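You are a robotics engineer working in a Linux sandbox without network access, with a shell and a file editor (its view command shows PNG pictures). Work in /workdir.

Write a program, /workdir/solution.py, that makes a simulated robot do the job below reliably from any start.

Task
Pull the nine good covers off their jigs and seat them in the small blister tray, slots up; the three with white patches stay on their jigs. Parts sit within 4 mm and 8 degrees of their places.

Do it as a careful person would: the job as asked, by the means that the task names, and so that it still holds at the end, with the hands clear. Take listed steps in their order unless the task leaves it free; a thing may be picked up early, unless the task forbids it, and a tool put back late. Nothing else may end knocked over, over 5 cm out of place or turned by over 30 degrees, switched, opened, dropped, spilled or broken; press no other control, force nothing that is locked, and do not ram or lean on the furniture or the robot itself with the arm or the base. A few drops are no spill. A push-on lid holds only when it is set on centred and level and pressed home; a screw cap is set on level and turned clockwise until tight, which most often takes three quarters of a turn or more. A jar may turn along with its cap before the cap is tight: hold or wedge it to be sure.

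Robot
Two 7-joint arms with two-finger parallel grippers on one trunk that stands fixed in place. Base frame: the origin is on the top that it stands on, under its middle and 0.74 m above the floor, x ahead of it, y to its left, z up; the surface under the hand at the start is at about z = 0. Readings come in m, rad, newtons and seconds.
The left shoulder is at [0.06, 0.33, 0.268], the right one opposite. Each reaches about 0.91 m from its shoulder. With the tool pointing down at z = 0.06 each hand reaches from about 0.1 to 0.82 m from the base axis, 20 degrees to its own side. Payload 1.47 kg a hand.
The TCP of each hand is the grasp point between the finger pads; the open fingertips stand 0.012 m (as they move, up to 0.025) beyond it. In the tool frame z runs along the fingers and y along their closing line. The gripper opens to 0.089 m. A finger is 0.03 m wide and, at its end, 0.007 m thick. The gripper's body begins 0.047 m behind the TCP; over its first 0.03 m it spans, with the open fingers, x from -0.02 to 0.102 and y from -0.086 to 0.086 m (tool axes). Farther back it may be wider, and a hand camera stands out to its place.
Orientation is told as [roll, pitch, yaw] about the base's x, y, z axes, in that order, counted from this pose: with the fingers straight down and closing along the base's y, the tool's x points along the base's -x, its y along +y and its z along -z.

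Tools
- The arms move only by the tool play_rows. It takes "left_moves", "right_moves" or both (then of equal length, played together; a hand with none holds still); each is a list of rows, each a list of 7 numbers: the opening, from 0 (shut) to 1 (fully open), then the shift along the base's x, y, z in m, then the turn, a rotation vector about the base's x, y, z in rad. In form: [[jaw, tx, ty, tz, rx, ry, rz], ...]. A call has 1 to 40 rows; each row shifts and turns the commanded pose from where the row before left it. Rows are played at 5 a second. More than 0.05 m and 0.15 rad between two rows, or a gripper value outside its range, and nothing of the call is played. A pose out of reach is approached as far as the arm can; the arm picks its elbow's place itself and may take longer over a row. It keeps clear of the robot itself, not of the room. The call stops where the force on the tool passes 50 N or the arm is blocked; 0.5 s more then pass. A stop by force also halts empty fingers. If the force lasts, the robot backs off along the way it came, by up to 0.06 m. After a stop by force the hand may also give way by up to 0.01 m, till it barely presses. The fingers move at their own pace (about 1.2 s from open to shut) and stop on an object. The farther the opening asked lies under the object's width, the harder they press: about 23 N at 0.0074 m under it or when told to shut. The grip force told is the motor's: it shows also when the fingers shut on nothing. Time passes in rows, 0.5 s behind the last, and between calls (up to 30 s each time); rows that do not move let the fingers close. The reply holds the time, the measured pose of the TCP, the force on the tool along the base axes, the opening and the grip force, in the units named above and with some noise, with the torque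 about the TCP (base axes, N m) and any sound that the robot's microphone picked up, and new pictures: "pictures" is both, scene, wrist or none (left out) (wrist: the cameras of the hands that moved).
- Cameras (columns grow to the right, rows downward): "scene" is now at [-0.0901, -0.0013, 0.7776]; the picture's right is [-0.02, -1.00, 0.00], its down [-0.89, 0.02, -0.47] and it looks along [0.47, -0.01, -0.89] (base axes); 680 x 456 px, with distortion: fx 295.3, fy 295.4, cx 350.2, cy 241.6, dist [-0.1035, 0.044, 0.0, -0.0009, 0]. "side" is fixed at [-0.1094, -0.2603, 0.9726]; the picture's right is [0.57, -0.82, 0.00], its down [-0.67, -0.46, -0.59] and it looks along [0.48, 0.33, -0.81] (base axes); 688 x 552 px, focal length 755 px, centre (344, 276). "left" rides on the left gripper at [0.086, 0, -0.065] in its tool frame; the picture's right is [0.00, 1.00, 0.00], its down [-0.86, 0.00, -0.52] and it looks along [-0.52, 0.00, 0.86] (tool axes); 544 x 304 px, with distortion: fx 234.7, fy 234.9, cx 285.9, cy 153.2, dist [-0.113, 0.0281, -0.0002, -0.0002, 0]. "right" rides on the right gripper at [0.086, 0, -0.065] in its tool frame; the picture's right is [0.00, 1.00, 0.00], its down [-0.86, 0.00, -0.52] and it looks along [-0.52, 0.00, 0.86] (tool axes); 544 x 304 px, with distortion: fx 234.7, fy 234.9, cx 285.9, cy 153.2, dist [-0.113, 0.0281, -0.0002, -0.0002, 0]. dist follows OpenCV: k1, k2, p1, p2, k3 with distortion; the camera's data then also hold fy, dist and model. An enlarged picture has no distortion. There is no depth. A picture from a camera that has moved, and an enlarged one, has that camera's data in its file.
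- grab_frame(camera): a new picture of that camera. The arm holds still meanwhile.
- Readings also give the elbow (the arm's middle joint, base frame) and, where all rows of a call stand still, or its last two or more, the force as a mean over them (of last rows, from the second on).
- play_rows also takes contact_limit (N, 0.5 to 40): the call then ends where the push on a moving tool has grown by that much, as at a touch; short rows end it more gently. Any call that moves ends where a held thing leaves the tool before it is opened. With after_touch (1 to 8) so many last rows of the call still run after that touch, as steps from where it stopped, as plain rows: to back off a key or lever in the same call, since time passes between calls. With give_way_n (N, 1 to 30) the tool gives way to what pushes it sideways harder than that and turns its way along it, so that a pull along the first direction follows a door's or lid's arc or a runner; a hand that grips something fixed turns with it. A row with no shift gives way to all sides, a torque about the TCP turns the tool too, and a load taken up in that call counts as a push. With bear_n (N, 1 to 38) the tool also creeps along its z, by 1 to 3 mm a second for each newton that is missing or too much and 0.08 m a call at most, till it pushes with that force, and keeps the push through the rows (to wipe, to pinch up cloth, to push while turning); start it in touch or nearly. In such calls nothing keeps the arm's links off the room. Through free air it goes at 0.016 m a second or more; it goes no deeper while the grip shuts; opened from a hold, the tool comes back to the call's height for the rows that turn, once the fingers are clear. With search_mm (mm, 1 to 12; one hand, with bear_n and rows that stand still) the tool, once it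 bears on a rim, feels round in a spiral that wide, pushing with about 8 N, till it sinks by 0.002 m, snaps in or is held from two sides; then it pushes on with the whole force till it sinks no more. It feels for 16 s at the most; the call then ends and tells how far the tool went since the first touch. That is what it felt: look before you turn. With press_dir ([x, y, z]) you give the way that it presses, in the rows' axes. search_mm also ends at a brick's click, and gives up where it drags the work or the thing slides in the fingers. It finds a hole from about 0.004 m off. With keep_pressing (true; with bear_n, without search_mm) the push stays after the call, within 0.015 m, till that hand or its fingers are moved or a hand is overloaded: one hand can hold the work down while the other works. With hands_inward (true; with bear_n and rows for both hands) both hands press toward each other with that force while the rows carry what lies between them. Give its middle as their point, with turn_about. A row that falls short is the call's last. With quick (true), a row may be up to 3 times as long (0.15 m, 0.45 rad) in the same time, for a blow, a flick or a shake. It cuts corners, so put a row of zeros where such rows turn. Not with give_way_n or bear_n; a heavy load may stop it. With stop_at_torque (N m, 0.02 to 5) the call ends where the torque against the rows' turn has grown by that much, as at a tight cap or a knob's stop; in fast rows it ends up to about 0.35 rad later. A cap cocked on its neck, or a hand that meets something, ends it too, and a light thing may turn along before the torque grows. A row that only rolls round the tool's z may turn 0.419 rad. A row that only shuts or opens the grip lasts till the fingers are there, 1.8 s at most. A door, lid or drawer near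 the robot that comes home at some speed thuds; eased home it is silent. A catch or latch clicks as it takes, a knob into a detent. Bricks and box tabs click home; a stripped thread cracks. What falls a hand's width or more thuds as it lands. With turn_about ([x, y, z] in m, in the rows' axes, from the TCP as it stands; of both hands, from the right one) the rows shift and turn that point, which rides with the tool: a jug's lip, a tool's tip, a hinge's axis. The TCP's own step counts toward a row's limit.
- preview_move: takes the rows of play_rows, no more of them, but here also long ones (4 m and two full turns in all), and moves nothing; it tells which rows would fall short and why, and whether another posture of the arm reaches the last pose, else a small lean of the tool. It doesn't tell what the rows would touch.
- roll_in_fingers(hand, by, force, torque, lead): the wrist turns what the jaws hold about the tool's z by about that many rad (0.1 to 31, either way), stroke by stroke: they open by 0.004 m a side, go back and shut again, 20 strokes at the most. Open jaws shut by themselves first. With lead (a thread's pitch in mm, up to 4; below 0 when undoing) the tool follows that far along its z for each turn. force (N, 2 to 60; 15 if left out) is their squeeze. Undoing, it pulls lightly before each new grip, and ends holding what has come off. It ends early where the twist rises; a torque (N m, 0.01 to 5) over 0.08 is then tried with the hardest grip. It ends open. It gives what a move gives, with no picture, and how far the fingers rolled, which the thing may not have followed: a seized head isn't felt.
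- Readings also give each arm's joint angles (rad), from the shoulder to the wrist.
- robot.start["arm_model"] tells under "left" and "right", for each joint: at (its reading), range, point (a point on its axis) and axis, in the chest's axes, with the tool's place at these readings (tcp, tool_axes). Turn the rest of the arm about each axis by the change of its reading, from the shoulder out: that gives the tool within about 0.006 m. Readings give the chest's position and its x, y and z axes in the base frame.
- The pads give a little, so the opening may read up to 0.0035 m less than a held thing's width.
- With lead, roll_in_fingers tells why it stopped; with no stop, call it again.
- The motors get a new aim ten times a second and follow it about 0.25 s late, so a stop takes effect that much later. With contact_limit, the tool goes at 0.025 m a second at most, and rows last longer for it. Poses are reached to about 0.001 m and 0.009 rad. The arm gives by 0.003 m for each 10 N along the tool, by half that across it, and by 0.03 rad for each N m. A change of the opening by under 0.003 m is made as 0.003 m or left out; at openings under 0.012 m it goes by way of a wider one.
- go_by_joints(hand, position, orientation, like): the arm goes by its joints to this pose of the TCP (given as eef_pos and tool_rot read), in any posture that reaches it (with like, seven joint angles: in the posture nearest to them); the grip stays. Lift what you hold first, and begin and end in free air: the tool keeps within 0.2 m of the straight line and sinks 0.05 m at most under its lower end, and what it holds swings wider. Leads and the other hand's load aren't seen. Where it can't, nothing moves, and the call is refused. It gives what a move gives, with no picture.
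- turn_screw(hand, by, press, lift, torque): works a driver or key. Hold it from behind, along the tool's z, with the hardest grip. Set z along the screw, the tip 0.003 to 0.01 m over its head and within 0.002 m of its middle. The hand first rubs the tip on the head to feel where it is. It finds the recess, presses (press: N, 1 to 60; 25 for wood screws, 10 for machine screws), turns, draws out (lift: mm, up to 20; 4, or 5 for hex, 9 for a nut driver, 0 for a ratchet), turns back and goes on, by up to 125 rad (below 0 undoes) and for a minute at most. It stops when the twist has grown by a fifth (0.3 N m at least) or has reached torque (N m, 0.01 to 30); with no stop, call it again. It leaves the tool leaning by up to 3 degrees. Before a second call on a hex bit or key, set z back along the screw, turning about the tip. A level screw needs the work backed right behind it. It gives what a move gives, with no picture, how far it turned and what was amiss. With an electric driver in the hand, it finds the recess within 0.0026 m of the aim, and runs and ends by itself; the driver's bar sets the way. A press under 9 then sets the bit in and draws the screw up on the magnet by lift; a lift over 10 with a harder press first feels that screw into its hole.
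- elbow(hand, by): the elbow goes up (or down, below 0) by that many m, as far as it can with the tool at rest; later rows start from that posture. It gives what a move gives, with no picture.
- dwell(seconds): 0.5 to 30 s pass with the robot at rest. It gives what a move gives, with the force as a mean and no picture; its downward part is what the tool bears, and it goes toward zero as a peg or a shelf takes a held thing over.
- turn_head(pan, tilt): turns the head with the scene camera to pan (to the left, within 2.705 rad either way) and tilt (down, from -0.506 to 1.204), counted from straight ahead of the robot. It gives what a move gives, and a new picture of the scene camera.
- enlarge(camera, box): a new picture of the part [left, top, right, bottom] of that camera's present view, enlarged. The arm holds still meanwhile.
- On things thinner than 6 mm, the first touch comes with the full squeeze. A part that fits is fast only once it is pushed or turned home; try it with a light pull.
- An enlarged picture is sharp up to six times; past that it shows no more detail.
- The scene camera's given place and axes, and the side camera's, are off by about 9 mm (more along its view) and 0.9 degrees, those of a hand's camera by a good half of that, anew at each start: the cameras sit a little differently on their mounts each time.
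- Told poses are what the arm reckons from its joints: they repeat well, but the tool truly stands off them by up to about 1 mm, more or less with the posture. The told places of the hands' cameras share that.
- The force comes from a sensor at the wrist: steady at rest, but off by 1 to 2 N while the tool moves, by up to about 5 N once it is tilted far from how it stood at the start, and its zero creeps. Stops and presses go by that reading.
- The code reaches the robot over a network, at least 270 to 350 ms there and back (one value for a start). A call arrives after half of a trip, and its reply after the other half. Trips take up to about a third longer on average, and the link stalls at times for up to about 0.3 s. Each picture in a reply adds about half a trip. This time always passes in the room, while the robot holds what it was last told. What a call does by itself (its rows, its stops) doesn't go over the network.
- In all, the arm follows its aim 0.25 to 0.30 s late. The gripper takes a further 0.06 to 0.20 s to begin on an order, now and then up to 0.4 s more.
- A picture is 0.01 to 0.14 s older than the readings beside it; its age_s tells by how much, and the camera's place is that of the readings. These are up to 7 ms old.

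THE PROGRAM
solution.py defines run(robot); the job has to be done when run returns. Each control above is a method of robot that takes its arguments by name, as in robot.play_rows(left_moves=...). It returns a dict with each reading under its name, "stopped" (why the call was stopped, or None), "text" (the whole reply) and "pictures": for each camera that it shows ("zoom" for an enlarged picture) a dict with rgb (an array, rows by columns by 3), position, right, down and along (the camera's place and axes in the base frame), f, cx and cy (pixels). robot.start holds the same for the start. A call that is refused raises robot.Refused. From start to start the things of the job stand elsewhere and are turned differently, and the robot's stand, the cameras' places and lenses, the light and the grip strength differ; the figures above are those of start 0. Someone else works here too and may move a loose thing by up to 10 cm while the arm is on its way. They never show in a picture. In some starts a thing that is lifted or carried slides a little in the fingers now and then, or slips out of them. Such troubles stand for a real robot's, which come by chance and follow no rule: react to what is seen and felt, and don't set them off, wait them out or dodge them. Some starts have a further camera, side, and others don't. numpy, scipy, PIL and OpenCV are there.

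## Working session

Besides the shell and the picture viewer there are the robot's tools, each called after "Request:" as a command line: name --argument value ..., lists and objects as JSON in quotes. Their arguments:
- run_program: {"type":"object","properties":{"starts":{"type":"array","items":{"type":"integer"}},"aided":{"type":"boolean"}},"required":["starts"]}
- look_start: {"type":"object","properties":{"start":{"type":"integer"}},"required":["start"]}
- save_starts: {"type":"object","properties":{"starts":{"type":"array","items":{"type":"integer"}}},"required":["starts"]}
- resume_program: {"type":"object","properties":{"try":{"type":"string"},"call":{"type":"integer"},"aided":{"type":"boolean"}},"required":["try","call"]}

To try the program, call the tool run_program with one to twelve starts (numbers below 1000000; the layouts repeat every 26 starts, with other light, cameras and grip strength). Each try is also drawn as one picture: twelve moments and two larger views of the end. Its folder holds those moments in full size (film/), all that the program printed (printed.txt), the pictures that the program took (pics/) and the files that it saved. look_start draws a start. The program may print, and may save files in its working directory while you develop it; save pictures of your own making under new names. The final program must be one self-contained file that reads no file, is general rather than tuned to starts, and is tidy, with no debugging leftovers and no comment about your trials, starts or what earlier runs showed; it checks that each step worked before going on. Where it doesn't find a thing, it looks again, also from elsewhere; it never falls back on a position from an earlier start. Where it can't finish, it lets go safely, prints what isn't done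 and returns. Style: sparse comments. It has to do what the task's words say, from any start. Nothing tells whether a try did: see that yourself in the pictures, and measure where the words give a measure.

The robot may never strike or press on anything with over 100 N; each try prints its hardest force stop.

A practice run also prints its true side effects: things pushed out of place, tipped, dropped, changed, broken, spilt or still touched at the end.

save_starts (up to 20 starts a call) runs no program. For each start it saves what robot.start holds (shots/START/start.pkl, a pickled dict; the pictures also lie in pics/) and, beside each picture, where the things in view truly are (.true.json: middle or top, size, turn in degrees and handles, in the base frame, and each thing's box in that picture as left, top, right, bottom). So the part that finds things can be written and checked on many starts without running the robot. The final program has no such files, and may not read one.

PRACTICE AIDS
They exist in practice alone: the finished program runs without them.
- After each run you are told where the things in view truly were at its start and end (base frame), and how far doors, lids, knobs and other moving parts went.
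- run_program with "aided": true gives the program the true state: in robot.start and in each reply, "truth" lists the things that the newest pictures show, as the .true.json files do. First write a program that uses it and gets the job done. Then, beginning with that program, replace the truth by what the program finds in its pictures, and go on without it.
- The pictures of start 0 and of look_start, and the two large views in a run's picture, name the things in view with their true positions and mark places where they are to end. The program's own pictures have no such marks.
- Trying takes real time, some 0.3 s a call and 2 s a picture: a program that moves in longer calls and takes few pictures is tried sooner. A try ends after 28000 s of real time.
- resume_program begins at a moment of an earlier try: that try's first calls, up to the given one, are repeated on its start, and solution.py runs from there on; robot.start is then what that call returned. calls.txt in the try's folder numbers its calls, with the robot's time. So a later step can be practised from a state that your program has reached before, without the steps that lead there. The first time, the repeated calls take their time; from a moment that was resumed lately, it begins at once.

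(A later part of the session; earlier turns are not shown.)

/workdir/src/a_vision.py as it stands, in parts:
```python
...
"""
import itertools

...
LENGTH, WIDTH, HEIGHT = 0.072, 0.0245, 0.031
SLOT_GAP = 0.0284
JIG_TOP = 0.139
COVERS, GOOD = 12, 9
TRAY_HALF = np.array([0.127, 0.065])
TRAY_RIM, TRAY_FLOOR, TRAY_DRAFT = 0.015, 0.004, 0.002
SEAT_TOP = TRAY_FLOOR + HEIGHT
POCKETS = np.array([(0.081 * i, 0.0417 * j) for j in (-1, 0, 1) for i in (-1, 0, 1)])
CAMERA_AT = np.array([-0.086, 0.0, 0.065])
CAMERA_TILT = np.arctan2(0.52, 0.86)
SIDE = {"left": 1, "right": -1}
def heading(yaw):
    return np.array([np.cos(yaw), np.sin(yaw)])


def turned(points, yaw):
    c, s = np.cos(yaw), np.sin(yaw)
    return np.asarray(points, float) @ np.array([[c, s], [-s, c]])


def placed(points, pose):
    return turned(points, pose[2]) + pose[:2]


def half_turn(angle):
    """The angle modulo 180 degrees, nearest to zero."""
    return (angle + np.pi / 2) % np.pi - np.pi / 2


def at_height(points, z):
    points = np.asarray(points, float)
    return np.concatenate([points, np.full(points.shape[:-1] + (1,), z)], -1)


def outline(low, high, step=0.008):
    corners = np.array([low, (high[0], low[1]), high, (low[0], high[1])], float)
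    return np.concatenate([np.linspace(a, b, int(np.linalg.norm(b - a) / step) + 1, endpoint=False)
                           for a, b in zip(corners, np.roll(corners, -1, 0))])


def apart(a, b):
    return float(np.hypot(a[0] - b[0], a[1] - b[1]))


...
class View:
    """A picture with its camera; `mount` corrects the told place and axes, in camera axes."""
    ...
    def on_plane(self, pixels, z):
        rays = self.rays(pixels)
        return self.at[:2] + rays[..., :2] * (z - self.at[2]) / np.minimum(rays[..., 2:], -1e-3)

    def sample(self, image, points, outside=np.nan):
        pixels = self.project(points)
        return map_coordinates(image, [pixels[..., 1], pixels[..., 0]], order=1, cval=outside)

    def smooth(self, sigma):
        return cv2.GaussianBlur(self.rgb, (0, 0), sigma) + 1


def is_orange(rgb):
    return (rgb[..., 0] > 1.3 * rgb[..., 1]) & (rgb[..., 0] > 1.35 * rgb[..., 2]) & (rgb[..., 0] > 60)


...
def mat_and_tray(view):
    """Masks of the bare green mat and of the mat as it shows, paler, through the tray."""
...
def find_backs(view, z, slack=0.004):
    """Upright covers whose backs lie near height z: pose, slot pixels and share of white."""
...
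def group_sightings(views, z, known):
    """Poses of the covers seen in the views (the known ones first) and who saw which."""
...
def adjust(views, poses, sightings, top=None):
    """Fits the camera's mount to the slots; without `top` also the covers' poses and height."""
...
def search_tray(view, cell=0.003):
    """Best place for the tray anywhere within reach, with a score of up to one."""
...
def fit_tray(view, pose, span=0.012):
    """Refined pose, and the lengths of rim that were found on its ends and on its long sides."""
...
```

```bash
cd /workdir; cat > src/c_arm.py <<'E'


# ---------------------------------------------------------------- arms

class Trouble(Exception):
    """A step did not work out."""


class Dropped(Trouble):
    """The held cover has left the fingers."""


def attitude(pose):
    return Rot.from_euler("xyz", [0, pose[4], pose[3]])


def hand_pose(xy, z, yaw, pitch=0.0):
    return np.array([xy[0], xy[1], z, yaw, pitch], float)


def raised(pose, z):
    return hand_pose(pose, z, pose[3], pose[4])


def looking_at(target, yaw, pitch, distance):
    """The hand pose that puts the target in the middle of its camera's picture."""
    along = np.array([np.sin(CAMERA_TILT), 0, -np.cos(CAMERA_TILT)])
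    pose = np.r_[target, yaw, pitch]
    pose[:3] -= attitude(pose).apply(CAMERA_AT + distance * along)
    return pose


class Arm:
    FULL_OPENING = 0.089

    def __init__(self, robot, name):
        self.robot, self.name = robot, name
        self.shoulder = np.array(robot.start["arm_model"][name]["point"][0][:2])
        self.easy_yaw = SIDE[name] * np.pi / 2
        self.pose = np.zeros(5)
        self.jaw, self.holding, self.mount = 1.0, False, None
        self.note(robot.start)

    def note(self, reply):
        roll, pitch, yaw = reply[self.name + "_tool_rot"]
        self.rot = Rot.from_euler("xyz", [roll, pitch, yaw])
        yaw += 2 * np.pi * np.round((self.pose[3] - yaw) / (2 * np.pi))
        self.pose = np.r_[reply[self.name + "_eef_pos"], yaw, pitch]
        self.opening = reply[self.name + "_opening"]
        self.force = np.array(reply[self.name + "_force"])

    def yaws(self, yaw, period=np.pi):
        """The hand's yaws that match this one, the easiest first."""
        nearest = yaw + period * np.round((self.easy_yaw - yaw) / period)
        options = [y for y in nearest + period * np.arange(-2, 3) if abs(y - self.easy_yaw) < 2.9]
        return sorted(options, key=lambda y: abs(y - self.easy_yaw))

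    def _rows(self, path, step, turn):
        rows, last, rot = [], self.pose, self.rot
        for goal in path:
            count = int(max(np.linalg.norm((goal - last)[:3]) / step, np.linalg.norm((goal - last)[3:]) / turn)) + 1
            for pose in np.linspace(last, goal, count + 1)[1:]:
                row = [self.jaw, *(pose - last)[:3], *(attitude(pose) * rot.inv()).as_rotvec()]
                rows.append(([float(value) for value in row], pose))
                last, rot = pose, attitude(pose)
        return rows

    def reaches(self, *path):
        rows = [row for row, _ in self._rows(path, 0.4, 0.8)]
        try:
            return "fall short" not in self.robot.preview_move(**{self.name + "_moves": rows})["text"]
        except self.robot.Refused:
            return False

    def _play(self, rows, **options):
        reply = self.robot.play_rows(**{self.name + "_moves": rows}, **options)
        self.note(reply)
        return reply

    def _rest(self, count=1):
        return [[self.jaw] + [0.0] * 6] * count

    def move(self, *path, step=0.035, look=False, touch=None):
        """Follows the path. With `touch` (N) a contact may end it, and then the result is True."""
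        rows, options = self._rows(path, step, 0.12), {"contact_limit": touch} if touch else {}
        while rows:
            batch, rows = rows[:38], rows[38:]
            first_yaw, self.pose[3] = self.pose[3], (self.pose[3] + batch[-1][1][3]) / 2
            final = look and not rows
            reply = self._play([row for row, _ in batch] + self._rest(int(final)),
                               pictures="wrist" if final else "none", **options)
            self.picture = reply["pictures"].get(self.name) if final else None
            if self.holding and (reply["stopped"] or self.opening < 0.018):
                self.check_hold(bool(reply["stopped"]) and not touch)
            if reply["stopped"] and touch:
                return True
            if reply["stopped"]:
                raise Trouble(f"the {self.name} arm was stopped: {reply['stopped']}")
        if np.linalg.norm((self.pose - path[-1])[:3]) > 0.012 or abs(self.pose[3] - path[-1][3]) > 0.1:
            raise Trouble(f"the {self.name} hand fell short of its aim")
        return False

    def check_hold(self, wait):
        if wait:
            self._play(self._rest(3), pictures="none")
        if self.opening < 0.018:
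            self.holding = False
            raise Dropped("a cover slipped from the fingers")

    def settle(self, goal):
        """Takes out what is left of the error after a move."""
        for _ in range(2):
            if np.linalg.norm((self.pose - goal)[:2]) > 0.0007 or abs(self.pose[3] - goal[3]) > 0.012:
                self.move(goal)

    def set_opening(self, opening):
        self.jaw = float(np.clip(opening / self.FULL_OPENING, 0, 1))

    def open(self, opening):
        self.holding = False
        self.set_opening(opening)
        self._play(self._rest(2), pictures="none")

    def close(self, width):
        """Shuts the fingers; True if they hold something of about that width."""
        self.jaw = 0.0
        self._play(self._rest(2), pictures="none")
        self.holding = abs(self.opening - width) < 0.005
        return self.holding

    def view(self, fresh=False):
        """The picture from the end of the last move, or a new one."""
        if fresh or self.picture is None:
            reply = self.robot.grab_frame(camera=self.name)
            self.picture = reply["pictures"][self.name]
        return View(self.picture, np.zeros(6) if self.mount is None else self.mount)

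    def own_view(self, view):
        """The same picture with its camera given in the hand's frame."""
        own = copy.copy(view)
        own.at, own.axes = self.rot.inv().apply(view.at - self.pose[:3]), self.rot.inv().as_matrix() @ view.axes
        return own
E
sed -i 's/^import itertools/import copy\nimport itertools/' src/a_vision.py
cat > src/d_job.py <<'E'


# ---------------------------------------------------------------- room to work in

TRAVEL, PARKED = 0.205, 0.36
ABOVE_BACK = 0.007
PICK_OPENING, RELEASE_OPENING = 0.045, 0.032
HAND_PLAN = np.array([[0.0, 0.036, 0.054], [0.0, 0.015, 0.068], [0.025, 0.085, 0.018]]) * (-1, 1, 1)
COVER_OUTLINE = outline((-LENGTH / 2, -WIDTH / 2), (LENGTH / 2, WIDTH / 2))
TRAY_OUTLINE = outline(-TRAY_HALF, TRAY_HALF, 0.02)


def pocket_pose(tray, k):
    return np.r_[placed(POCKETS[k], tray), tray[2]]


class Room:
    """The fixed things: mat, jigs and their plate, the arms' feet and the mast."""

    def __init__(self, view, shoulders):
        xs = np.arange(-0.6, 1.0, 0.01)
        grid = np.stack(np.meshgrid(xs, xs - 0.2, indexing="ij"), -1)
        mat = view.sample(mat_and_tray(view)[0].astype(np.float32), at_height(grid, 0.0), 0.0) > 0.5
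        mat = cv2.morphologyEx(mat.astype(np.uint8), cv2.MORPH_OPEN, np.ones((4, 4), np.uint8)) > 0
        self.mat = cv2.convexHull(np.r_[grid[mat], shoulders].astype(np.float32))
        self.shoulders = np.array(shoulders)
        self.unreached = []

    def set_jigs(self, poses):
        self.jigs = np.array(poses)
        self.heads = np.concatenate([placed(COVER_OUTLINE, pose) for pose in poses])
        centres = self.jigs[:, :2] - self.jigs[:, :2].mean(0)
        along = np.linalg.svd(centres)[2][0]
        self.plate = np.r_[self.jigs[:, :2].mean(0), np.arctan2(along[1], along[0])]
        self.plate_half = np.abs(turned(centres, -self.plate[2])).max(0) + (0.04, 0.03)

    def inside_mat(self, xy):
        return cv2.pointPolygonTest(self.mat, (float(xy[0]), float(xy[1])), True)

    def off_plate(self, points):
        return (np.abs(turned(points - self.plate[:2], -self.plate[2])) - self.plate_half).max(-1)

    def off_robot(self, points):
        feet = np.linalg.norm(np.asarray(points)[..., None, :] - self.shoulders, axis=-1).min(-1)
        return np.minimum(feet - 0.07, np.linalg.norm(points, axis=-1) - 0.06)

    def off_jigs(self, xy, yaw):
        """The gap between the jigs and a hand that goes straight down here."""
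        heads = turned(self.heads - xy, -yaw)[:, None]
        return np.maximum(np.abs(heads[..., 0] - HAND_PLAN[:, 0]) - HAND_PLAN[:, 1],
                          np.abs(heads[..., 1]) - HAND_PLAN[:, 2]).min()

    def slack(self, pose):
        """The room to spare for a hand that seats a cover at this pose."""
        xy = pose[:2]
        return min(np.linalg.norm(self.shoulders - xy, axis=1).min() - 0.17, np.linalg.norm(xy) - 0.11,
                   max(self.off_jigs(xy, pose[2]), self.off_jigs(xy, pose[2] + np.pi)) - 0.006,
                   *(apart(xy, spot) - 0.02 for spot in self.unreached))

    def tray_gap(self, tray):
        points = placed(TRAY_OUTLINE, tray)
        return min(self.off_plate(points).min(), self.off_robot(points).min(), 0.012)

    def better_place(self, tray, empty, handle):
        """The nearest tray pose with room at all empty pockets that it can be slid to by `handle`."""
        steps = np.arange(-0.14, 0.141, 0.005)
        moves = np.array(list(itertools.product(steps, steps, np.radians([0, -12, 12, -24, 24]))))
        gap = self.tray_gap(tray) - 0.002
        for move in moves[np.argsort(np.hypot(moves[:, 0], moves[:, 1]) + 0.1 * np.abs(moves[:, 2]))]:
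            if all(self.slack(pocket_pose(tray + move, k)) > 0.008 for k in empty) and all(
                    self.tray_gap(tray + t * move) > gap and self.slack(pocket_pose(tray + t * move, handle)) > 0
                    for t in (1.0, 0.75, 0.5, 0.25)):
                return tray + move
        return None


# ---------------------------------------------------------------- the job

class Job:
    def __init__(self, robot):
        self.robot = robot
        self.arms = {name: Arm(robot, name) for name in SIDE}
        self.arm = None
        self.scene_mount = np.zeros(6)
        self.room = Room(View(robot.start["pictures"]["scene"]), [arm.shoulder for arm in self.arms.values()])
        self.tray, self.top = None, JIG_TOP
        self.waiting, self.filled, self.missing = [], set(), 0

    # -------- looking around

    def scene(self):
        return View(self.robot.grab_frame(camera="scene")["pictures"]["scene"], self.scene_mount)

    def scene_backs(self, view):
        """Enlarges the orange parts of the scene picture; gives the enlargements that show covers."""
        mask = cv2.morphologyEx(is_orange(view.smooth(0.8)).astype(np.uint8), cv2.MORPH_OPEN, np.ones((4, 4), np.uint8))
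        blobs = cv2.connectedComponentsWithStats(mask)[3][1:]
        blobs = blobs[np.linalg.norm(view.on_plane(blobs, JIG_TOP), axis=1) < 0.65]
        size, limit = np.array([170, 114]), np.array(view.rgb.shape[1::-1])
        zooms = []
        while len(blobs) and len(zooms) < 5:
            corners = np.array(list(itertools.product(blobs[:, 0] - 22, blobs[:, 1] - 22)))
            inside = (np.abs(blobs - corners[:, None] - size / 2) <= size / 2 - 21).all(-1)
            taken = inside[inside.sum(1).argmax()]
            middle = (blobs[taken].min(0) + blobs[taken].max(0)) / 2
            corner = np.clip(middle - size / 2, 0, limit - size).astype(int)
            reply = self.robot.enlarge(camera="scene", box=[int(x) for x in (*corner, *(corner + size))])
            zooms.append(View(reply["pictures"]["zoom"]))
            zooms[-1].backs = find_backs(zooms[-1], JIG_TOP, 0.003)
            blobs = blobs[~taken]
        return [zoom for zoom in zooms if zoom.backs]

    def survey(self):
        view = View(self.robot.start["pictures"]["scene"])
        zooms = self.scene_backs(view)
        rough = group_sightings(zooms, JIG_TOP, [])[0]
        if len(rough) < 4:
            raise Trouble("the covers were not found")
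        self.room.set_jigs(rough)
        score, tray = search_tray(view)
        self.tray = tray if score > 0.5 else None

        def strain(arm):
            own = np.linalg.norm(self.room.jigs[:, :2] - arm.shoulder, axis=1)
            other = np.linalg.norm(self.room.jigs[:, :2] - arm.shoulder * (1, -1), axis=1)
            return own.max() + np.sum(other < 0.2)

        self.take_arm(min(self.arms.values(), key=strain))
        self.calibrate_scene(zooms)

    def calibrate_scene(self, zooms):
        seen = np.array([back["pose"][:2] for zoom in zooms for back in zoom.backs])
        jigs = cKDTree(self.room.jigs[:, :2])
        shifts = [jig - seen[0] for jig in jigs.data if apart(jig, seen[0]) < 0.055] + [np.zeros(2)]
        shift = min(shifts, key=lambda s: np.median(jigs.query(seen + s)[0]))
        _, sightings = group_sightings(zooms, self.top, self.room.jigs - np.r_[shift, 0])
        sightings = [s for s in sightings if s[1] < len(self.room.jigs)]
        if len(sightings) >= 4:
            self.scene_mount = adjust(zooms, self.room.jigs, sightings, self.top)[0]
            if self.tray is not None:
                self.tray[:2] += shift

    def calibrate(self):
        """Looks at the jigs from several sides, to place both the hand's camera and the covers."""
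        arm, room = self.arm, self.room
        first = all(other.mount is None for other in self.arms.values())
        reach = room.plate_half[0] - 0.04
        stops = [(-0.5, -1.4, 0.4), (0.5, -1.4, 0.4), (0.5, 0.0, 0.45), (-0.5, 0.0, 0.0), (0.0, 1.3, 0.0)]
        spare = [(along, turn, pitch) for turn, pitch in ((-1.4, 0.2), (0.0, 0.3), (0.8, 0.2))
                 for along in (0.9, 0.0, -0.9, 1.3, -1.3)]
        views = []
        for index, (along, turn, pitch) in enumerate(stops + spare):
            target = np.r_[placed((along * reach, 0), room.plate), JIG_TOP]
            pose = looking_at(target, arm.easy_yaw + SIDE[arm.name] * turn, pitch, 0.24)
            if self.travel(pose, look=True):
                views.append(arm.view())
                views[-1].backs = find_backs(views[-1], JIG_TOP)
            if index < len(stops) - 1 or sum(len(view.backs) > 1 for view in views) < 4:
                continue
            poses, sightings = group_sightings(views, JIG_TOP, [] if first else room.jigs)
            mount, top, poses, errors = adjust(views, poses, sightings)
            sound = [s for s, error in zip(sightings, errors) if error < 1.2]
            whites = [[white for _, k, _, white in sound if k == i] for i in range(len(poses))]
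            found = [i for i in range(len(poses)) if len(whites[i]) > 1]
            if len(sound) > 0.8 * len(sightings) and (len(found) >= COVERS or not first):
                break
        else:
            if len(views) < 4 or not found:
                raise Trouble(f"the {arm.name} hand's camera did not see the covers")
        arm.mount = mount
        if first:
            found = sorted(found, key=lambda i: -len(whites[i]))[:COVERS]
            room.set_jigs(poses[found])
            self.top = top
            good = sorted(found, key=lambda i: np.median(whites[i]))[:GOOD]
            self.waiting = [poses[i] for i in good if np.median(whites[i]) < 0.25]

    def locate_tray(self, yaw=None):
        """Measures the tray from above, and searches for it where it is not at its last place."""
        arm = self.arm
        for attempt in range(6):
            if self.tray is None or attempt % 2 == 0 < attempt:
                self.travel(self.hub(0.3, 0.06 * (attempt - 2)))
                self.accept_tray(*search_tray(self.scene()))
            if self.tray is None:
                continue
            yaws = arm.yaws(self.tray[2]) if yaw is None else sorted(arm.yaws(self.tray[2]), key=lambda y: abs(y - yaw))
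            poses = [hand_pose(self.tray[:2] - back * heading(y), TRAVEL, y, pitch)
                     for back, pitch in ((0.0, 0.35), (0.04, 0.2), (0.07, 0.0), (-0.03, 0.5)) for y in yaws]
            if not any(self.travel(pose, look=True) for pose in poses):
                continue
            view = arm.view()
            tray, (ends, sides) = fit_tray(view, self.tray)
            if ends < 0.06 or sides < 0.15:
                self.accept_tray(*search_tray(view))
                tray, (ends, sides) = fit_tray(view, self.tray)
            if ends >= 0.06 and sides >= 0.15:
                near, self.tray = apart(tray, self.tray) < 0.03 and apart(tray, arm.pose) < 0.09, tray
                if near:
                    return view
        raise Trouble("the tray was not found")

    def accept_tray(self, score, tray):
        if score > 0.3:
            if self.tray is not None:
                tray[2] = self.tray[2] + half_turn(tray[2] - self.tray[2])
            self.tray = tray

    # -------- getting about

    def hub(self, z=TRAVEL, along=0.0):
        """A pose over the middle of the plate, well away from the robot and the walls."""
        return hand_pose(placed((along, 0), self.room.plate), z, self.arm.easy_yaw)

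    def route(self, goal, *onward):
        """A way to the goal above the jigs from which the onward poses can be reached too."""
        arm = self.arm
        up = [raised(arm.pose, TRAVEL)] if arm.pose[2] < TRAVEL - 0.005 else []
        last = [raised(goal, TRAVEL), goal] if goal[2] < TRAVEL else [goal]
        for via in ([], [self.hub(max(TRAVEL, goal[2]))]):
            if arm.reaches(*up, *via, *last, *onward):
                return up + via + last
        return None

    def travel(self, goal, *onward, look=False):
        path = self.route(goal, *onward)
        if path is not None:
            self.arm.move(*path, look=look)
        return path is not None

    def park(self, arm):
        """Takes a hand out of the way, to a place that is still over the mat."""
        work = self.room.jigs[:, :2] if self.tray is None else np.r_[self.room.jigs[:, :2], [self.tray[:2]]]
        spots = [(arm.shoulder + 0.3 * heading(a), a) for a in SIDE[arm.name] * np.radians(np.arange(-40, 41, 10))]
        spots = [spot for spot in spots if self.room.inside_mat(spot[0]) > 0.11]
        up = hand_pose(arm.pose, max(PARKED, arm.pose[2]), arm.pose[3])
        for xy, angle in sorted(spots, key=lambda spot: -np.linalg.norm(work - spot[0], axis=1).min()):
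            goal = hand_pose(xy, PARKED, angle / 2)
            if arm.reaches(up, goal):
                arm.move(up, goal, step=0.03)
                return
        arm.move(up)

    def take_arm(self, arm):
        for other in self.arms.values():
            if other is not arm:
                self.park(other)
        self.arm = arm
        if arm.mount is None:
            self.calibrate()

    # -------- one cover

    def back_near(self, view, pose, z, radius):
        backs = [back for back in find_backs(view, z) if apart(back["pose"], pose) < radius]
        return min(backs, key=lambda back: apart(back["pose"], pose)) if backs else None

    def pick(self, pose, top, opening=PICK_OPENING):
        """Grips the upright cover at this pose; None if the hand cannot get there."""
        arm = self.arm
        arm.set_opening(opening)
        for yaw in arm.yaws(pose[2]):
            grip = hand_pose(pose, top + ABOVE_BACK, yaw)
            if (top > 0.1 or self.room.off_jigs(pose[:2], yaw) > 0.004) and self.travel(
                    raised(grip, grip[2] + 0.045), grip, look=True):
                break
        else:
            return None
        back = self.back_near(arm.view(), pose, top, 0.015)
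        if back is None:
            return False
        grip = hand_pose(back["pose"], grip[2], yaw + half_turn(back["pose"][2] - yaw))
        arm.move(raised(grip, grip[2] + 0.02))
        arm.settle(raised(grip, grip[2] + 0.02))
        if arm.move(grip, step=0.005, touch=4) or not arm.close(WIDTH):
            arm.open(opening)
            arm.move(raised(grip, grip[2] + 0.045))
            return False
        self.held = np.r_[turned(back["pose"][:2] - arm.pose[:2], -arm.pose[3])[0], top - arm.pose[2], 0.0]
        return True

    def pull_cover(self):
        arm = self.arm
        order = sorted(range(len(self.waiting)), key=lambda i: apart(self.waiting[i], self.tray))
        for i in order:
            gripped = self.pick(self.waiting[i], self.top)
            if gripped is None:
                continue
            pose = self.waiting.pop(i)
            if not gripped:
                self.waiting.append(pose)
                raise Trouble("a cover could not be gripped")
            arm.move(raised(arm.pose, arm.pose[2] + 0.034), step=0.006)
            return
        self.take_arm(next(other for other in self.arms.values() if other is not arm))

    def measure_held(self, view):
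        """Updates the held cover's pose in the hand: its back's middle (x, z) and its pitch."""
        own = self.arm.own_view(view)
        back = self.back_near(own, (0, 0), self.held[1], 0.025)
        if back is not None:
            self.held[0] = back["pose"][0]
        return back

    def seat_pose(self, k, yaw):
        pocket = pocket_pose(self.tray, k)
        yaw += half_turn(pocket[2] - yaw)
        return hand_pose(pocket[:2] - self.held[0] * heading(yaw), SEAT_TOP - self.held[1], yaw)

    def empty_pockets(self):
        return [k for k in range(len(POCKETS)) if k not in self.filled]

    def choose_pocket(self):
        """The next pocket, the hand's yaw for it, and where to slide the tray if others lack room."""
        room, empty = self.room, self.empty_pockets()
        empty.sort(key=lambda k: -round(room.slack(pocket_pose(self.tray, k // 3 * 3 + 1)), 6) if False else 0)
        usable = [k for k in empty if room.slack(pocket_pose(self.tray, k)) > 0]
        cramped = len(usable) < len(empty)
        if cramped:
            usable.sort(key=lambda k: np.linalg.norm(POCKETS[k]))
        for k in usable:
            goal = room.better_place(self.tray, [j for j in empty if j != k], k) if cramped else None
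            for yaw in self.arm.yaws(self.tray[2]):
                seat = self.seat_pose(k, yaw)
                if room.off_jigs(seat[:2], seat[3]) > 0.005 and self.route(seat) is not None:
                    return k, seat[3], goal
            room.unreached.append(pocket_pose(self.tray, k))
        return None

    def slide_tray(self, k, goal):
        """Draws the tray along by the cover that is held in pocket k."""
        arm, start = self.arm, self.tray
        offset = arm.pose - hand_pose(pocket_pose(start, k), -0.001, start[2])
        path = [hand_pose(pocket_pose(tray, k), 0, tray[2]) + offset for tray in np.linspace(start, goal, 4)]
        if arm.reaches(*path):
            arm.move(*path, step=0.005, touch=8)
            self.tray = start + (goal - start) * apart(arm.pose, path[0]) / max(apart(path[-1], path[0]), 1e-3)
            arm.move(raised(arm.pose, arm.pose[2] - 0.003), step=0.001, touch=2)

    def seat_cover(self):
        arm = self.arm
        self.measure_held(self.locate_tray())
        choice = self.choose_pocket()
        if choice is None:
            raise Trouble("no pocket can be reached")
        k, yaw, goal = choice
        seat = self.seat_pose(k, yaw)
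        self.travel(raised(seat, seat[2] + HEIGHT + 0.012), look=True)
        view = arm.view()
        tray, (_, sides) = fit_tray(view, self.tray, 0.004)
        if sides < 0.06 or apart(tray, self.tray) > 0.0025:
            raise Trouble("the tray has moved")
        self.measure_held(view)
        seat = self.seat_pose(k, yaw)
        entry = raised(seat, seat[2] + TRAY_RIM - TRAY_FLOOR + 0.006)
        arm.move(entry, step=0.012)
        arm.settle(entry)
        touched = arm.move(raised(seat, seat[2] - 0.005), step=0.0015, touch=3)
        self.measure_held(arm.view(True))
        if not touched or abs(arm.pose[2] - seat[2]) > 0.004:
            arm.move(raised(arm.pose, seat[2] + HEIGHT + 0.012), step=0.012)
            raise Trouble("the cover did not go down into its pocket")
        if goal is not None:
            self.slide_tray(k, goal)
        arm.open(RELEASE_OPENING)
        arm.move(raised(arm.pose, arm.pose[2] + 0.02), step=0.007)
        arm.move(raised(arm.pose, arm.pose[2] + 0.03), look=True)
        back = self.back_near(arm.view(), pocket_pose(self.tray, k), SEAT_TOP, 0.01)
        if back is None or abs(back["gap"] - SLOT_GAP) > 0.001:
            self.missing += 1
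            raise Trouble("the cover is not seated")
        self.filled.add(k)

    # -------- all of it

    def work(self):
        self.survey()
        self.locate_tray()
        for _ in range(40):
            try:
                if self.arm.holding:
                    self.seat_cover()
                elif self.waiting:
                    self.pull_cover()
                else:
                    return
            except Dropped as trouble:
                self.missing += 1
                print(trouble)
            except Trouble as trouble:
                print(trouble)

    def finish(self):
        self.travel(self.hub(0.3))


def run(robot):
    job = Job(robot)
    try:
        job.work()
    except (Trouble, robot.Refused) as trouble:
        print("Stopped:", trouble)
    job.finish()
    print(f"{len(job.filled)} of {GOOD} covers are seated")
E
cat > src/z_dev.py <<'E'


import sys as _sys, io as _io, pickle as _pickle, traceback as _tb, functools as _ft
_LOG = []
_T = [0.0]
def _log(*a):
    _LOG.append("%7.1f " % _T[0] + " ".join(str(x) for x in a))
def _fmt(x):
    if isinstance(x, np.ndarray): return np.array2string(x, precision=4, suppress_small=True, max_line_width=300).replace("\n", "")
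    if isinstance(x, (float, np.floating)): return "%.4f" % x
    if isinstance(x, (tuple, list)): return "(" + ", ".join(_fmt(y) for y in x[:12]) + ")"
    if isinstance(x, dict): return "{" + ", ".join(f"{k}={_fmt(v)}" for k, v in x.items()) + "}"
    if isinstance(x, (int, bool, str, type(None), np.integer, np.bool_)): return str(x)
    return type(x).__name__
class _Proxy:
    def __init__(s, r): s._r = r; s.start = r.start; s.Refused = r.Refused; s.n = 0; s.seen = {}
    def __getattr__(s, name):
        f = getattr(s._r, name)
        def g(**kw):
            try: o = f(**kw)
            except s._r.Refused as e:
                _log("  REFUSED", name, e); raise
            s.n += 1
            _T[0] = o.get("t", _T[0])
            h = "left" if "left_moves" in kw else "right"
            if name == "play_rows":
                snd = [l for l in o["text"].split("\n") if "sound" in l.lower() or "heard" in l.lower()]
                _log("  #%d" % s.n, h[0], len(kw[h + "_moves"]), o[h + "_eef_pos"], o[h + "_tool_rot"], "F", o[h + "_force"], "op", o[h + "_opening"], "PIC" if o.get("pictures") else "", ("STOP " + o["stopped"]) if o["stopped"] else "", *snd)
            elif name == "preview_move":
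                if "fall short" in o["text"]: _log("  #%d" % s.n, "preview", o["text"][:170])
            else: _log("  #%d" % s.n, name, _fmt(kw))
            for t in o.get("truth") or []:
                if o.get("pictures") and ("tray" in t["name"] or ("cover" in t["name"] and t["centre"][2] != 0.124)):
                    key = (t["name"], tuple(t["centre"]), t["yaw"], t["tilt"])
                    if key not in s.seen:
                        s.seen[key] = 1; _log("      TRUE", t["name"], t["centre"], t["yaw"], "tilt", t["tilt"], t["foot_top_z"])
            return o
        return g
def _trace(owner, name):
    f = getattr(owner, name) if isinstance(owner, type) else owner[name]
    @_ft.wraps(f)
    def g(*a, **k):
        args = ", ".join(_fmt(x) for x in a[isinstance(owner, type):])
        try: r = f(*a, **k)
        except Exception as e:
            _log(name, "RAISED", type(e).__name__, e); raise
        _log(name + "(" + args + ") ->", _fmt(r)); return r
    if isinstance(owner, type): setattr(owner, name, g)
    else: owner[name] = g
for _n in _TRACE_F: _trace(globals(), _n)
for _n in _TRACE_J: _trace(Job, _n)
_run = run
_print = print
_SAID = []
def print(*a):
    _log("SAY", *a); _SAID.append(" ".join(str(x) for x in a)[:90])
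def run(robot):
    try: _run(_Proxy(robot))
    except Exception:
        _log(_tb.format_exc()); _SAID.append(_tb.format_exc()[-500:])
    open("log.txt", "w").write("\n".join(_LOG) + "\n")
    _print(" | ".join(_SAID)[-600:])
E
cat > build.sh <<'E'
#!/bin/bash
# usage: build.sh [dev [extra.py]]
cd /workdir
cat src/a_*.py $(ls src/b_*.py 2>/dev/null) src/c_*.py src/d_*.py > solution.py
if [ "$1" = dev ]; then [ -n "$2" ] && cat $2 >> solution.py; cat src/y_trace.py src/z_dev.py >> solution.py; fi
python3 -m py_compile solution.py
E
cat > src/y_trace.py <<'E'

_TRACE_F = ["fit_tray", "search_tray"]
_TRACE_J = ["pick", "measure_held", "choose_pocket", "slide_tray", "seat_cover", "back_near", "calibrate"]
E
chmod +x build.sh; ./build.sh dev
```

```text
(no output)
```

Request:
run_program --starts '[0]' --aided true

```text
start 0: the program ran to its end; ended at 559 s after 388 calls; force stops 0; side effects: ul cover is still touched; picture: runs/007_start0/film.png
truly, at the start (base frame, m): small blister tray middle [0.187, 0.054, 0.008], turned -80.0 degrees; good cover middle [0.38, 0.27, 0.124], turned -76.0 degrees; good cover middle [0.38, 0.094, 0.124], turned -85.0 degrees; good cover middle [0.38, 0.006, 0.124], turned -59.0 degrees; good cover middle [0.38, -0.17, 0.124], turned -117.0 degrees; good cover middle [0.46, 0.27, 0.124], turned -108.0 degrees; good cover middle [0.46, 0.182, 0.124], turned -82.0 degrees; good cover middle [0.46, 0.094, 0.124], turned -64.0 degrees; good cover middle [0.46, -0.082, 0.124], turned -120.0 degrees; good cover middle [0.46, -0.17, 0.124], turned -73.0 degrees; patchy cover middle [0.38, 0.182, 0.124], turned -112.0 degrees; patchy cover middle [0.38, -0.082, 0.124], turned -99.0 degrees; trial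 jig middle [0.46, 0.182, 0.086], turned -82.0 degrees; trial jig middle [0.38, 0.182, 0.086], turned -112.0 degrees; trial jig middle [0.38, -0.082, 0.086], turned -99.0 degrees; trial jig middle [0.46, 0.27, 0.086], turned -108.0 degrees
truly, at the end (base frame, m): small blister tray middle [0.183, 0.051, 0.008], turned -79.0 degrees; good cover middle [0.38, 0.27, 0.124], turned -76.0 degrees; good cover middle [0.238, -0.019, 0.02], turned -79.0 degrees; good cover middle [0.223, 0.058, 0.02], turned -79.0 degrees; good cover middle [0.38, -0.17, 0.124], turned -117.0 degrees; good cover middle [0.46, 0.27, 0.124], turned -108.0 degrees; good cover middle [0.46, 0.182, 0.124], turned -82.0 degrees; good cover middle [0.419, 0.054, 0.284], turned -90.0 degrees; good cover middle [0.46, -0.082, 0.124], turned -120.0 degrees; good cover middle [0.46, -0.17, 0.124], turned -73.0 degrees; patchy cover middle [0.46, 0.006, 0.124], turned -96.0 degrees; trial jig middle [0.38, 0.006, 0.086], turned -59.0 degrees; trial jig middle [0.38, 0.094, 0.086], turned -85.0 degrees; trial jig middle [0.46, 0.006, 0.086], turned -96.0 degrees; trial jig middle [0.46, 0.094, 0.086], turned -64.0 degrees; patchy cover middle [0.38, -0.082, 0.124], turned -99.0 degrees
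t | the cover did not go down into its pocket | the cover did not go down into its pocket | the cover did not go down into its pocket | the cover did not go down into its pocket | the cover did not go down into its pocket | the cover did not go down into its pocket | the cover did not go down into its pocket | the cover did not go down into its pocket | the cover did not go down into its pocket | the cover did not go down into its pocket | the cover did not go down into its pocket | the cover did not go down into its pocket | the cover did not go down into its pocket | 2 of 9 covers are seated
```

```bash
cd /workdir; grep -n "seat_cover" runs/007_start0/log.txt | head -4; awk 'NR>=75 && NR<=140' runs/007_start0/log.txt | grep -v back_near | cut -c1-230
```

```text
44:   68.6 seat_cover() -> None
76:   98.9 seat_cover() -> None
102:  123.8 seat_cover RAISED Trouble the cover did not go down into its pocket
121:  136.7 seat_cover RAISED Trouble the cover did not go down into its pocket
   98.9 seat_cover() -> None
  103.1   #58 l 13 [0.4594, 0.0929, 0.1913] [-0.002, -0.003, 2.024] F [-0.1, -0.1, -0.2] op 0.0447 PIC 
  104.5   #59 l 1 [0.4591, 0.094, 0.166] [-0.002, -0.003, 2.024] F [0.1, -0.3, -0.1] op 0.0447  
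  106.3   #60 l 4 [0.4585, 0.094, 0.1465] [0.002, 0.005, 2.025] F [0.1, 0.2, 0.1] op 0.0447  
  108.2   #61 l 2 [0.4593, 0.0947, 0.1471] [0.0, 0.005, 2.026] F [2.0, 1.3, 0.5] op 0.0243   heard: pop
  108.2 pick([ 0.459   0.0939 -1.1136], 0.1393) -> True
  110.3   #62 l 6 [0.4583, 0.0945, 0.1816] [0.0, 0.005, 2.025] F [0.3, 0.2, -0.4] op 0.0243  
  113.8   #64 l 10 [0.1858, 0.0529, 0.2039] [0.002, 0.348, 1.761] F [-0.1, -1.1, -0.5] op 0.0243 PIC 
  113.8       TRUE good cover [0.187, 0.045, 0.184] -79.0 tilt 19 [0.158, 0.21]
  113.8 fit_tray(View, [0.1854 0.0526 1.7532]) -> ([0.1851 0.0525 1.7532], [0.119 0.384])
  113.8 measure_held(View) -> {pose=[0.0022 0.0014 0.0007], pixels=[[271.6065 228.8196] [273.1995 271.721 ]], gap=0.0297, white=0.0000, lengths=[0.0062 0.0056]}
  113.8 choose_pocket() -> (2, 1.7532, None)
  117.6   #67 l 8 [0.2117, 0.1372, 0.0861] [0.002, 0.003, 1.753] F [0.0, -0.3, -0.2] op 0.0243 PIC 
  117.6       TRUE good cover [0.212, 0.137, 0.065] -80.0 tilt 1 [0.048, 0.081]
  117.6 fit_tray(View, [0.1851 0.0525 1.7532], 0.0040) -> ([0.185  0.0528 1.7516], [0.066 0.224])
  117.6 measure_held(View) -> {pose=[ 0.0021  0.0012 -0.002 ], pixels=[[271.7778 228.7022] [273.1849 271.7082]], gap=0.0298, white=0.0000, lengths=[0.0058 0.0055]}
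  119.3   #68 l 3 [0.2116, 0.138, 0.0602] [0.002, 0.002, 1.753] F [0.2, 0.1, -0.4] op 0.0243  
  121.7   #69 l 15 [0.2121, 0.1369, 0.0529] [0.0, -0.005, 1.752] F [-0.1, 0.0, 0.5] op 0.0243  STOP stopped in row 7 (left hand): the force on the tool changed by as much as was asked; the commanded pose now lies on the row's line
  121.7   #70 grab_frame {camera=left}
  121.7       TRUE good cover [0.212, 0.136, 0.031] -80.0 tilt 1 [0.015, 0.048]
  121.7 measure_held(View) -> {pose=[ 0.002   0.0014 -0.0005], pixels=[[271.8066 228.8454] [273.2417 271.6731]], gap=0.0297, white=0.0000, lengths=[0.0057 0.0055]}
  123.8   #71 l 3 [0.2117, 0.1377, 0.0861] [0.0, -0.005, 1.752] F [0.1, -0.2, -0.4] op 0.0243  
  123.8 seat_cover RAISED Trouble the cover did not go down into its pocket
  123.8 SAY the cover did not go down into its pocket
  126.7   #73 l 8 [0.1849, 0.0526, 0.2046] [-0.003, 0.349, 1.751] F [0.0, -1.0, -0.7] op 0.0243 PIC 
  126.7       TRUE good cover [0.186, 0.045, 0.185] -80.0 tilt 19 [0.158, 0.211]
  126.7 fit_tray(View, [0.1851 0.0525 1.7532]) -> ([0.1851 0.0521 1.7532], [0.119 0.381])
  126.7 measure_held(View) -> {pose=[ 0.0019  0.0012 -0.0021], pixels=[[271.6724 228.8137] [273.0761 271.7475]], gap=0.0298, white=0.0000, lengths=[0.0063 0.0056]}
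  126.7 choose_pocket() -> (2, 1.7532, None)
  130.2   #76 l 8 [0.2122, 0.1374, 0.0861] [0.0, 0.002, 1.752] F [-0.1, -0.1, -0.3] op 0.0243 PIC 
  130.2 fit_tray(View, [0.1851 0.0521 1.7532], 0.0040) -> ([0.185  0.0526 1.7516], [0.066 0.225])
  130.2 measure_held(View) -> {pose=[ 0.0018  0.0015 -0.003 ], pixels=[[271.9338 228.656 ] [273.2529 271.6896]], gap=0.0299, white=0.0000, lengths=[0.0058 0.0056]}
  132.1   #77 l 3 [0.2115, 0.1371, 0.0595] [0.0, 0.0, 1.752] F [0.2, -0.1, -0.5] op 0.0243  
  134.4   #78 l 15 [0.2122, 0.1376, 0.0524] [0.0, 0.002, 1.752] F [0.0, 0.0, 0.6] op 0.0243  STOP stopped in row 7 (left hand): the force on the tool changed by as much as was asked; the commanded pose now lies on the row's line, 
  134.4   #79 grab_frame {camera=left}
  134.4       TRUE good cover [0.212, 0.137, 0.031] -80.0 tilt 1 [0.015, 0.047]
  134.4 measure_held(View) -> {pose=[0.0019 0.0013 0.    ], pixels=[[271.8361 228.8069] [273.3303 271.6705]], gap=0.0297, white=0.0000, lengths=[0.0059 0.0055]}
  136.7   #80 l 3 [0.2119, 0.1377, 0.0858] [0.002, 0.002, 1.752] F [0.2, 0.0, -0.4] op 0.0243  
  136.7 seat_cover RAISED Trouble the cover did not go down into its pocket
  136.7 SAY the cover did not go down into its pocket
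  139.6   #82 l 8 [0.1847, 0.0526, 0.205] [-0.001, 0.346, 1.752] F [-0.4, -0.9, -0.4] op 0.0243 PIC 
  139.6 fit_tray(View, [0.1851 0.0521 1.7532]) -> ([0.1852 0.0523 1.7532], [0.119 0.382])
  139.6 measure_held(View) -> {pose=[ 0.0017  0.001  -0.0031], pixels=[[271.6809 228.7755] [273.0372 271.7159]], gap=0.0298, white=0.0000, lengths=[0.0063 0.0057]}
  139.6 choose_pocket() -> (2, 1.7532, None)
  143.2   #85 l 8 [0.2114, 0.1371, 0.0859] [0.002, 0.005, 1.758] F [0.1, -0.1, 0.3] op 0.0243 PIC 
  143.2       TRUE good cover [0.211, 0.136, 0.065] -79.0 tilt 1 [0.049, 0.081]
  143.2 fit_tray(View, [0.1852 0.0523 1.7532], 0.0040) -> ([0.185  0.0521 1.7485], [0.065 0.227])
  143.2 measure_held(View) -> {pose=[ 0.0018  0.0012 -0.0026], pixels=[[271.7208 228.6665] [273.1656 271.6828]], gap=0.0298, white=0.0000, lengths=[0.0059 0.0057]}
  144.9   #86 l 3 [0.2125, 0.1384, 0.0598] [0.0, -0.003, 1.749] F [-0.1, 0.1, -0.1] op 0.0243  
  146.1   #87 l 1 [0.2113, 0.1366, 0.0597] [-0.008, -0.002, 1.758] F [0.1, -0.2, 0.2] op 0.0243  
  147.2   #88 l 1 [0.2122, 0.1376, 0.0597] [0.001, 0.005, 1.749] F [0.5, 0.2, -0.6] op 0.0243  
  149.6   #89 l 15 [0.2126, 0.1376, 0.0524] [0.001, 0.005, 1.749] F [0.2, -0.1, 0.1] op 0.0243  STOP stopped in row 7 (left hand): the force on the tool changed by as much as was asked; the commanded pose now lies on the row's lin
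  149.6   #90 grab_frame {camera=left}
  149.6       TRUE good cover [0.226, 0.06, 0.02] -79.0 tilt 0 [0.004, 0.035]
  149.6 measure_held(View) -> {pose=[ 0.002   0.0016 -0.0023], pixels=[[271.8977 228.8275] [273.2493 271.6755]], gap=0.0297, white=0.0000, lengths=[0.0058 0.0055]}
```

```bash
cd /workdir; cat > tools/x_shape.py <<'E'

def _work(self):
    import pickle
    self.survey(); self.locate_tray(); arm = self.arm
    data = dict(mount=arm.mount, up=[], held=[], drop=[])
    self.pull_cover()
    spot = np.array([0.27, -0.14])
    self.travel(hand_pose(spot, 0.07, 1.57), look=True)
    data["held"].append((arm.picture, arm.pose.copy(), arm.rot.as_quat()))
    r = self.robot.enlarge(camera="left", box=[156, 130, 416, 304])
    data["held"].append((r["pictures"]["zoom"], arm.pose.copy(), arm.rot.as_quat(), r.get("truth")))
    arm.move(hand_pose(spot, 0.03, 1.57), step=0.002, touch=3)
    arm.open(0.04); arm.move(raised(arm.pose, 0.1)); arm.set_opening(0.089)
    for yaw, pitch, d in ((1.57, 0.54, 0.16), (1.57, 0.0, 0.17), (1.57, -0.45, 0.17), (0.8, -0.3, 0.17), (0.0, 0.1, 0.17), (0.0, 0.54, 0.17), (3.14, -0.2, 0.17), (2.4, 0.1, 0.17), (3.9, 0.0, 0.17)):
        pose = looking_at(np.r_[spot, 0.016], yaw, pitch, d)
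        if self.room.off_jigs(pose[:2], yaw) > 0.005 and self.travel(pose):
            arm.move(pose)
            r = self.robot.enlarge(camera="left", box=[161, 83, 411, 223])
            data["up"].append((r["pictures"]["zoom"], r.get("truth")))
    for i, (xy, z) in enumerate((((0.25, 0.23), 0.2), ((0.19, 0.05), 0.2), ((0.42, 0.0), 0.2), ((0.3, 0.08), 0.2), ((0.17, 0.02), 0.1), ((0.33, -0.1), 0.2))):
        self.pull_cover()
        self.travel(hand_pose(xy, z, 1.2 + 0.3 * i, 0.1 * (i % 3)))
        arm.open(0.05)
    self.travel(self.hub(0.33, -0.1))
    self.robot.enlarge(camera="scene", box=[220, 165, 440, 335])
    pickle.dump(data, open("data.pkl", "wb"))
Job.work = _work
E
./build.sh dev tools/x_shape.py
```

```text
(no output)
```

Request:
run_program --starts '[0]' --aided true

```text
start 0: the program ran to its end; ended at 206 s after 116 calls; force stops 0; side effects: none; picture: runs/008_start0/film.png
truly, at the start (base frame, m): small blister tray middle [0.187, 0.054, 0.008], turned -80.0 degrees; good cover middle [0.38, 0.27, 0.124], turned -76.0 degrees; good cover middle [0.38, 0.094, 0.124], turned -85.0 degrees; good cover middle [0.38, 0.006, 0.124], turned -59.0 degrees; good cover middle [0.38, -0.17, 0.124], turned -117.0 degrees; good cover middle [0.46, 0.27, 0.124], turned -108.0 degrees; good cover middle [0.46, 0.182, 0.124], turned -82.0 degrees; good cover middle [0.46, 0.094, 0.124], turned -64.0 degrees; good cover middle [0.46, -0.082, 0.124], turned -120.0 degrees; good cover middle [0.46, -0.17, 0.124], turned -73.0 degrees; patchy cover middle [0.38, 0.182, 0.124], turned -112.0 degrees; patchy cover middle [0.38, -0.082, 0.124], turned -99.0 degrees; trial jig middle [0.46, 0.182, 0.086], turned -82.0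 degrees; trial jig middle [0.38, 0.182, 0.086], turned -112.0 degrees; trial jig middle [0.38, -0.082, 0.086], turned -99.0 degrees; trial jig middle [0.46, 0.27, 0.086], turned -108.0 degrees
truly, at the end (base frame, m): small blister tray middle [0.187, 0.054, 0.008], turned -80.0 degrees; good cover middle [0.432, 0.008, 0.052], turned 166.0 degrees; good cover middle [0.299, -0.207, 0.016], turned -95.0 degrees; good cover middle [0.184, 0.262, 0.012], turned -116.0 degrees; good cover middle [0.323, 0.095, 0.013], turned -64.0 degrees; good cover middle [0.46, 0.27, 0.124], turned -108.0 degrees; good cover middle [0.177, 0.05, 0.031], turned -3.0 degrees; good cover middle [0.201, 0.079, 0.027], turned -5.0 degrees; good cover middle [0.315, -0.097, 0.013], turned -176.0 degrees; good cover middle [0.46, -0.17, 0.124], turned -73.0 degrees; patchy cover middle [0.46, 0.006, 0.124], turned -96.0 degrees; trial jig middle [0.38, 0.006, 0.086], turned -59.0 degrees; trial jig middle [0.38, 0.094, 0.086], turned -85.0 degrees; trial jig middle [0.46, 0.006, 0.086], turned -96.0 degrees; trial jig middle [0.46, 0.094, 0.086], turned -64.0 degrees; patchy cover middle [0.38, -0.082, 0.124], turned -99.0 degrees
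0 of 9 covers are seated
```

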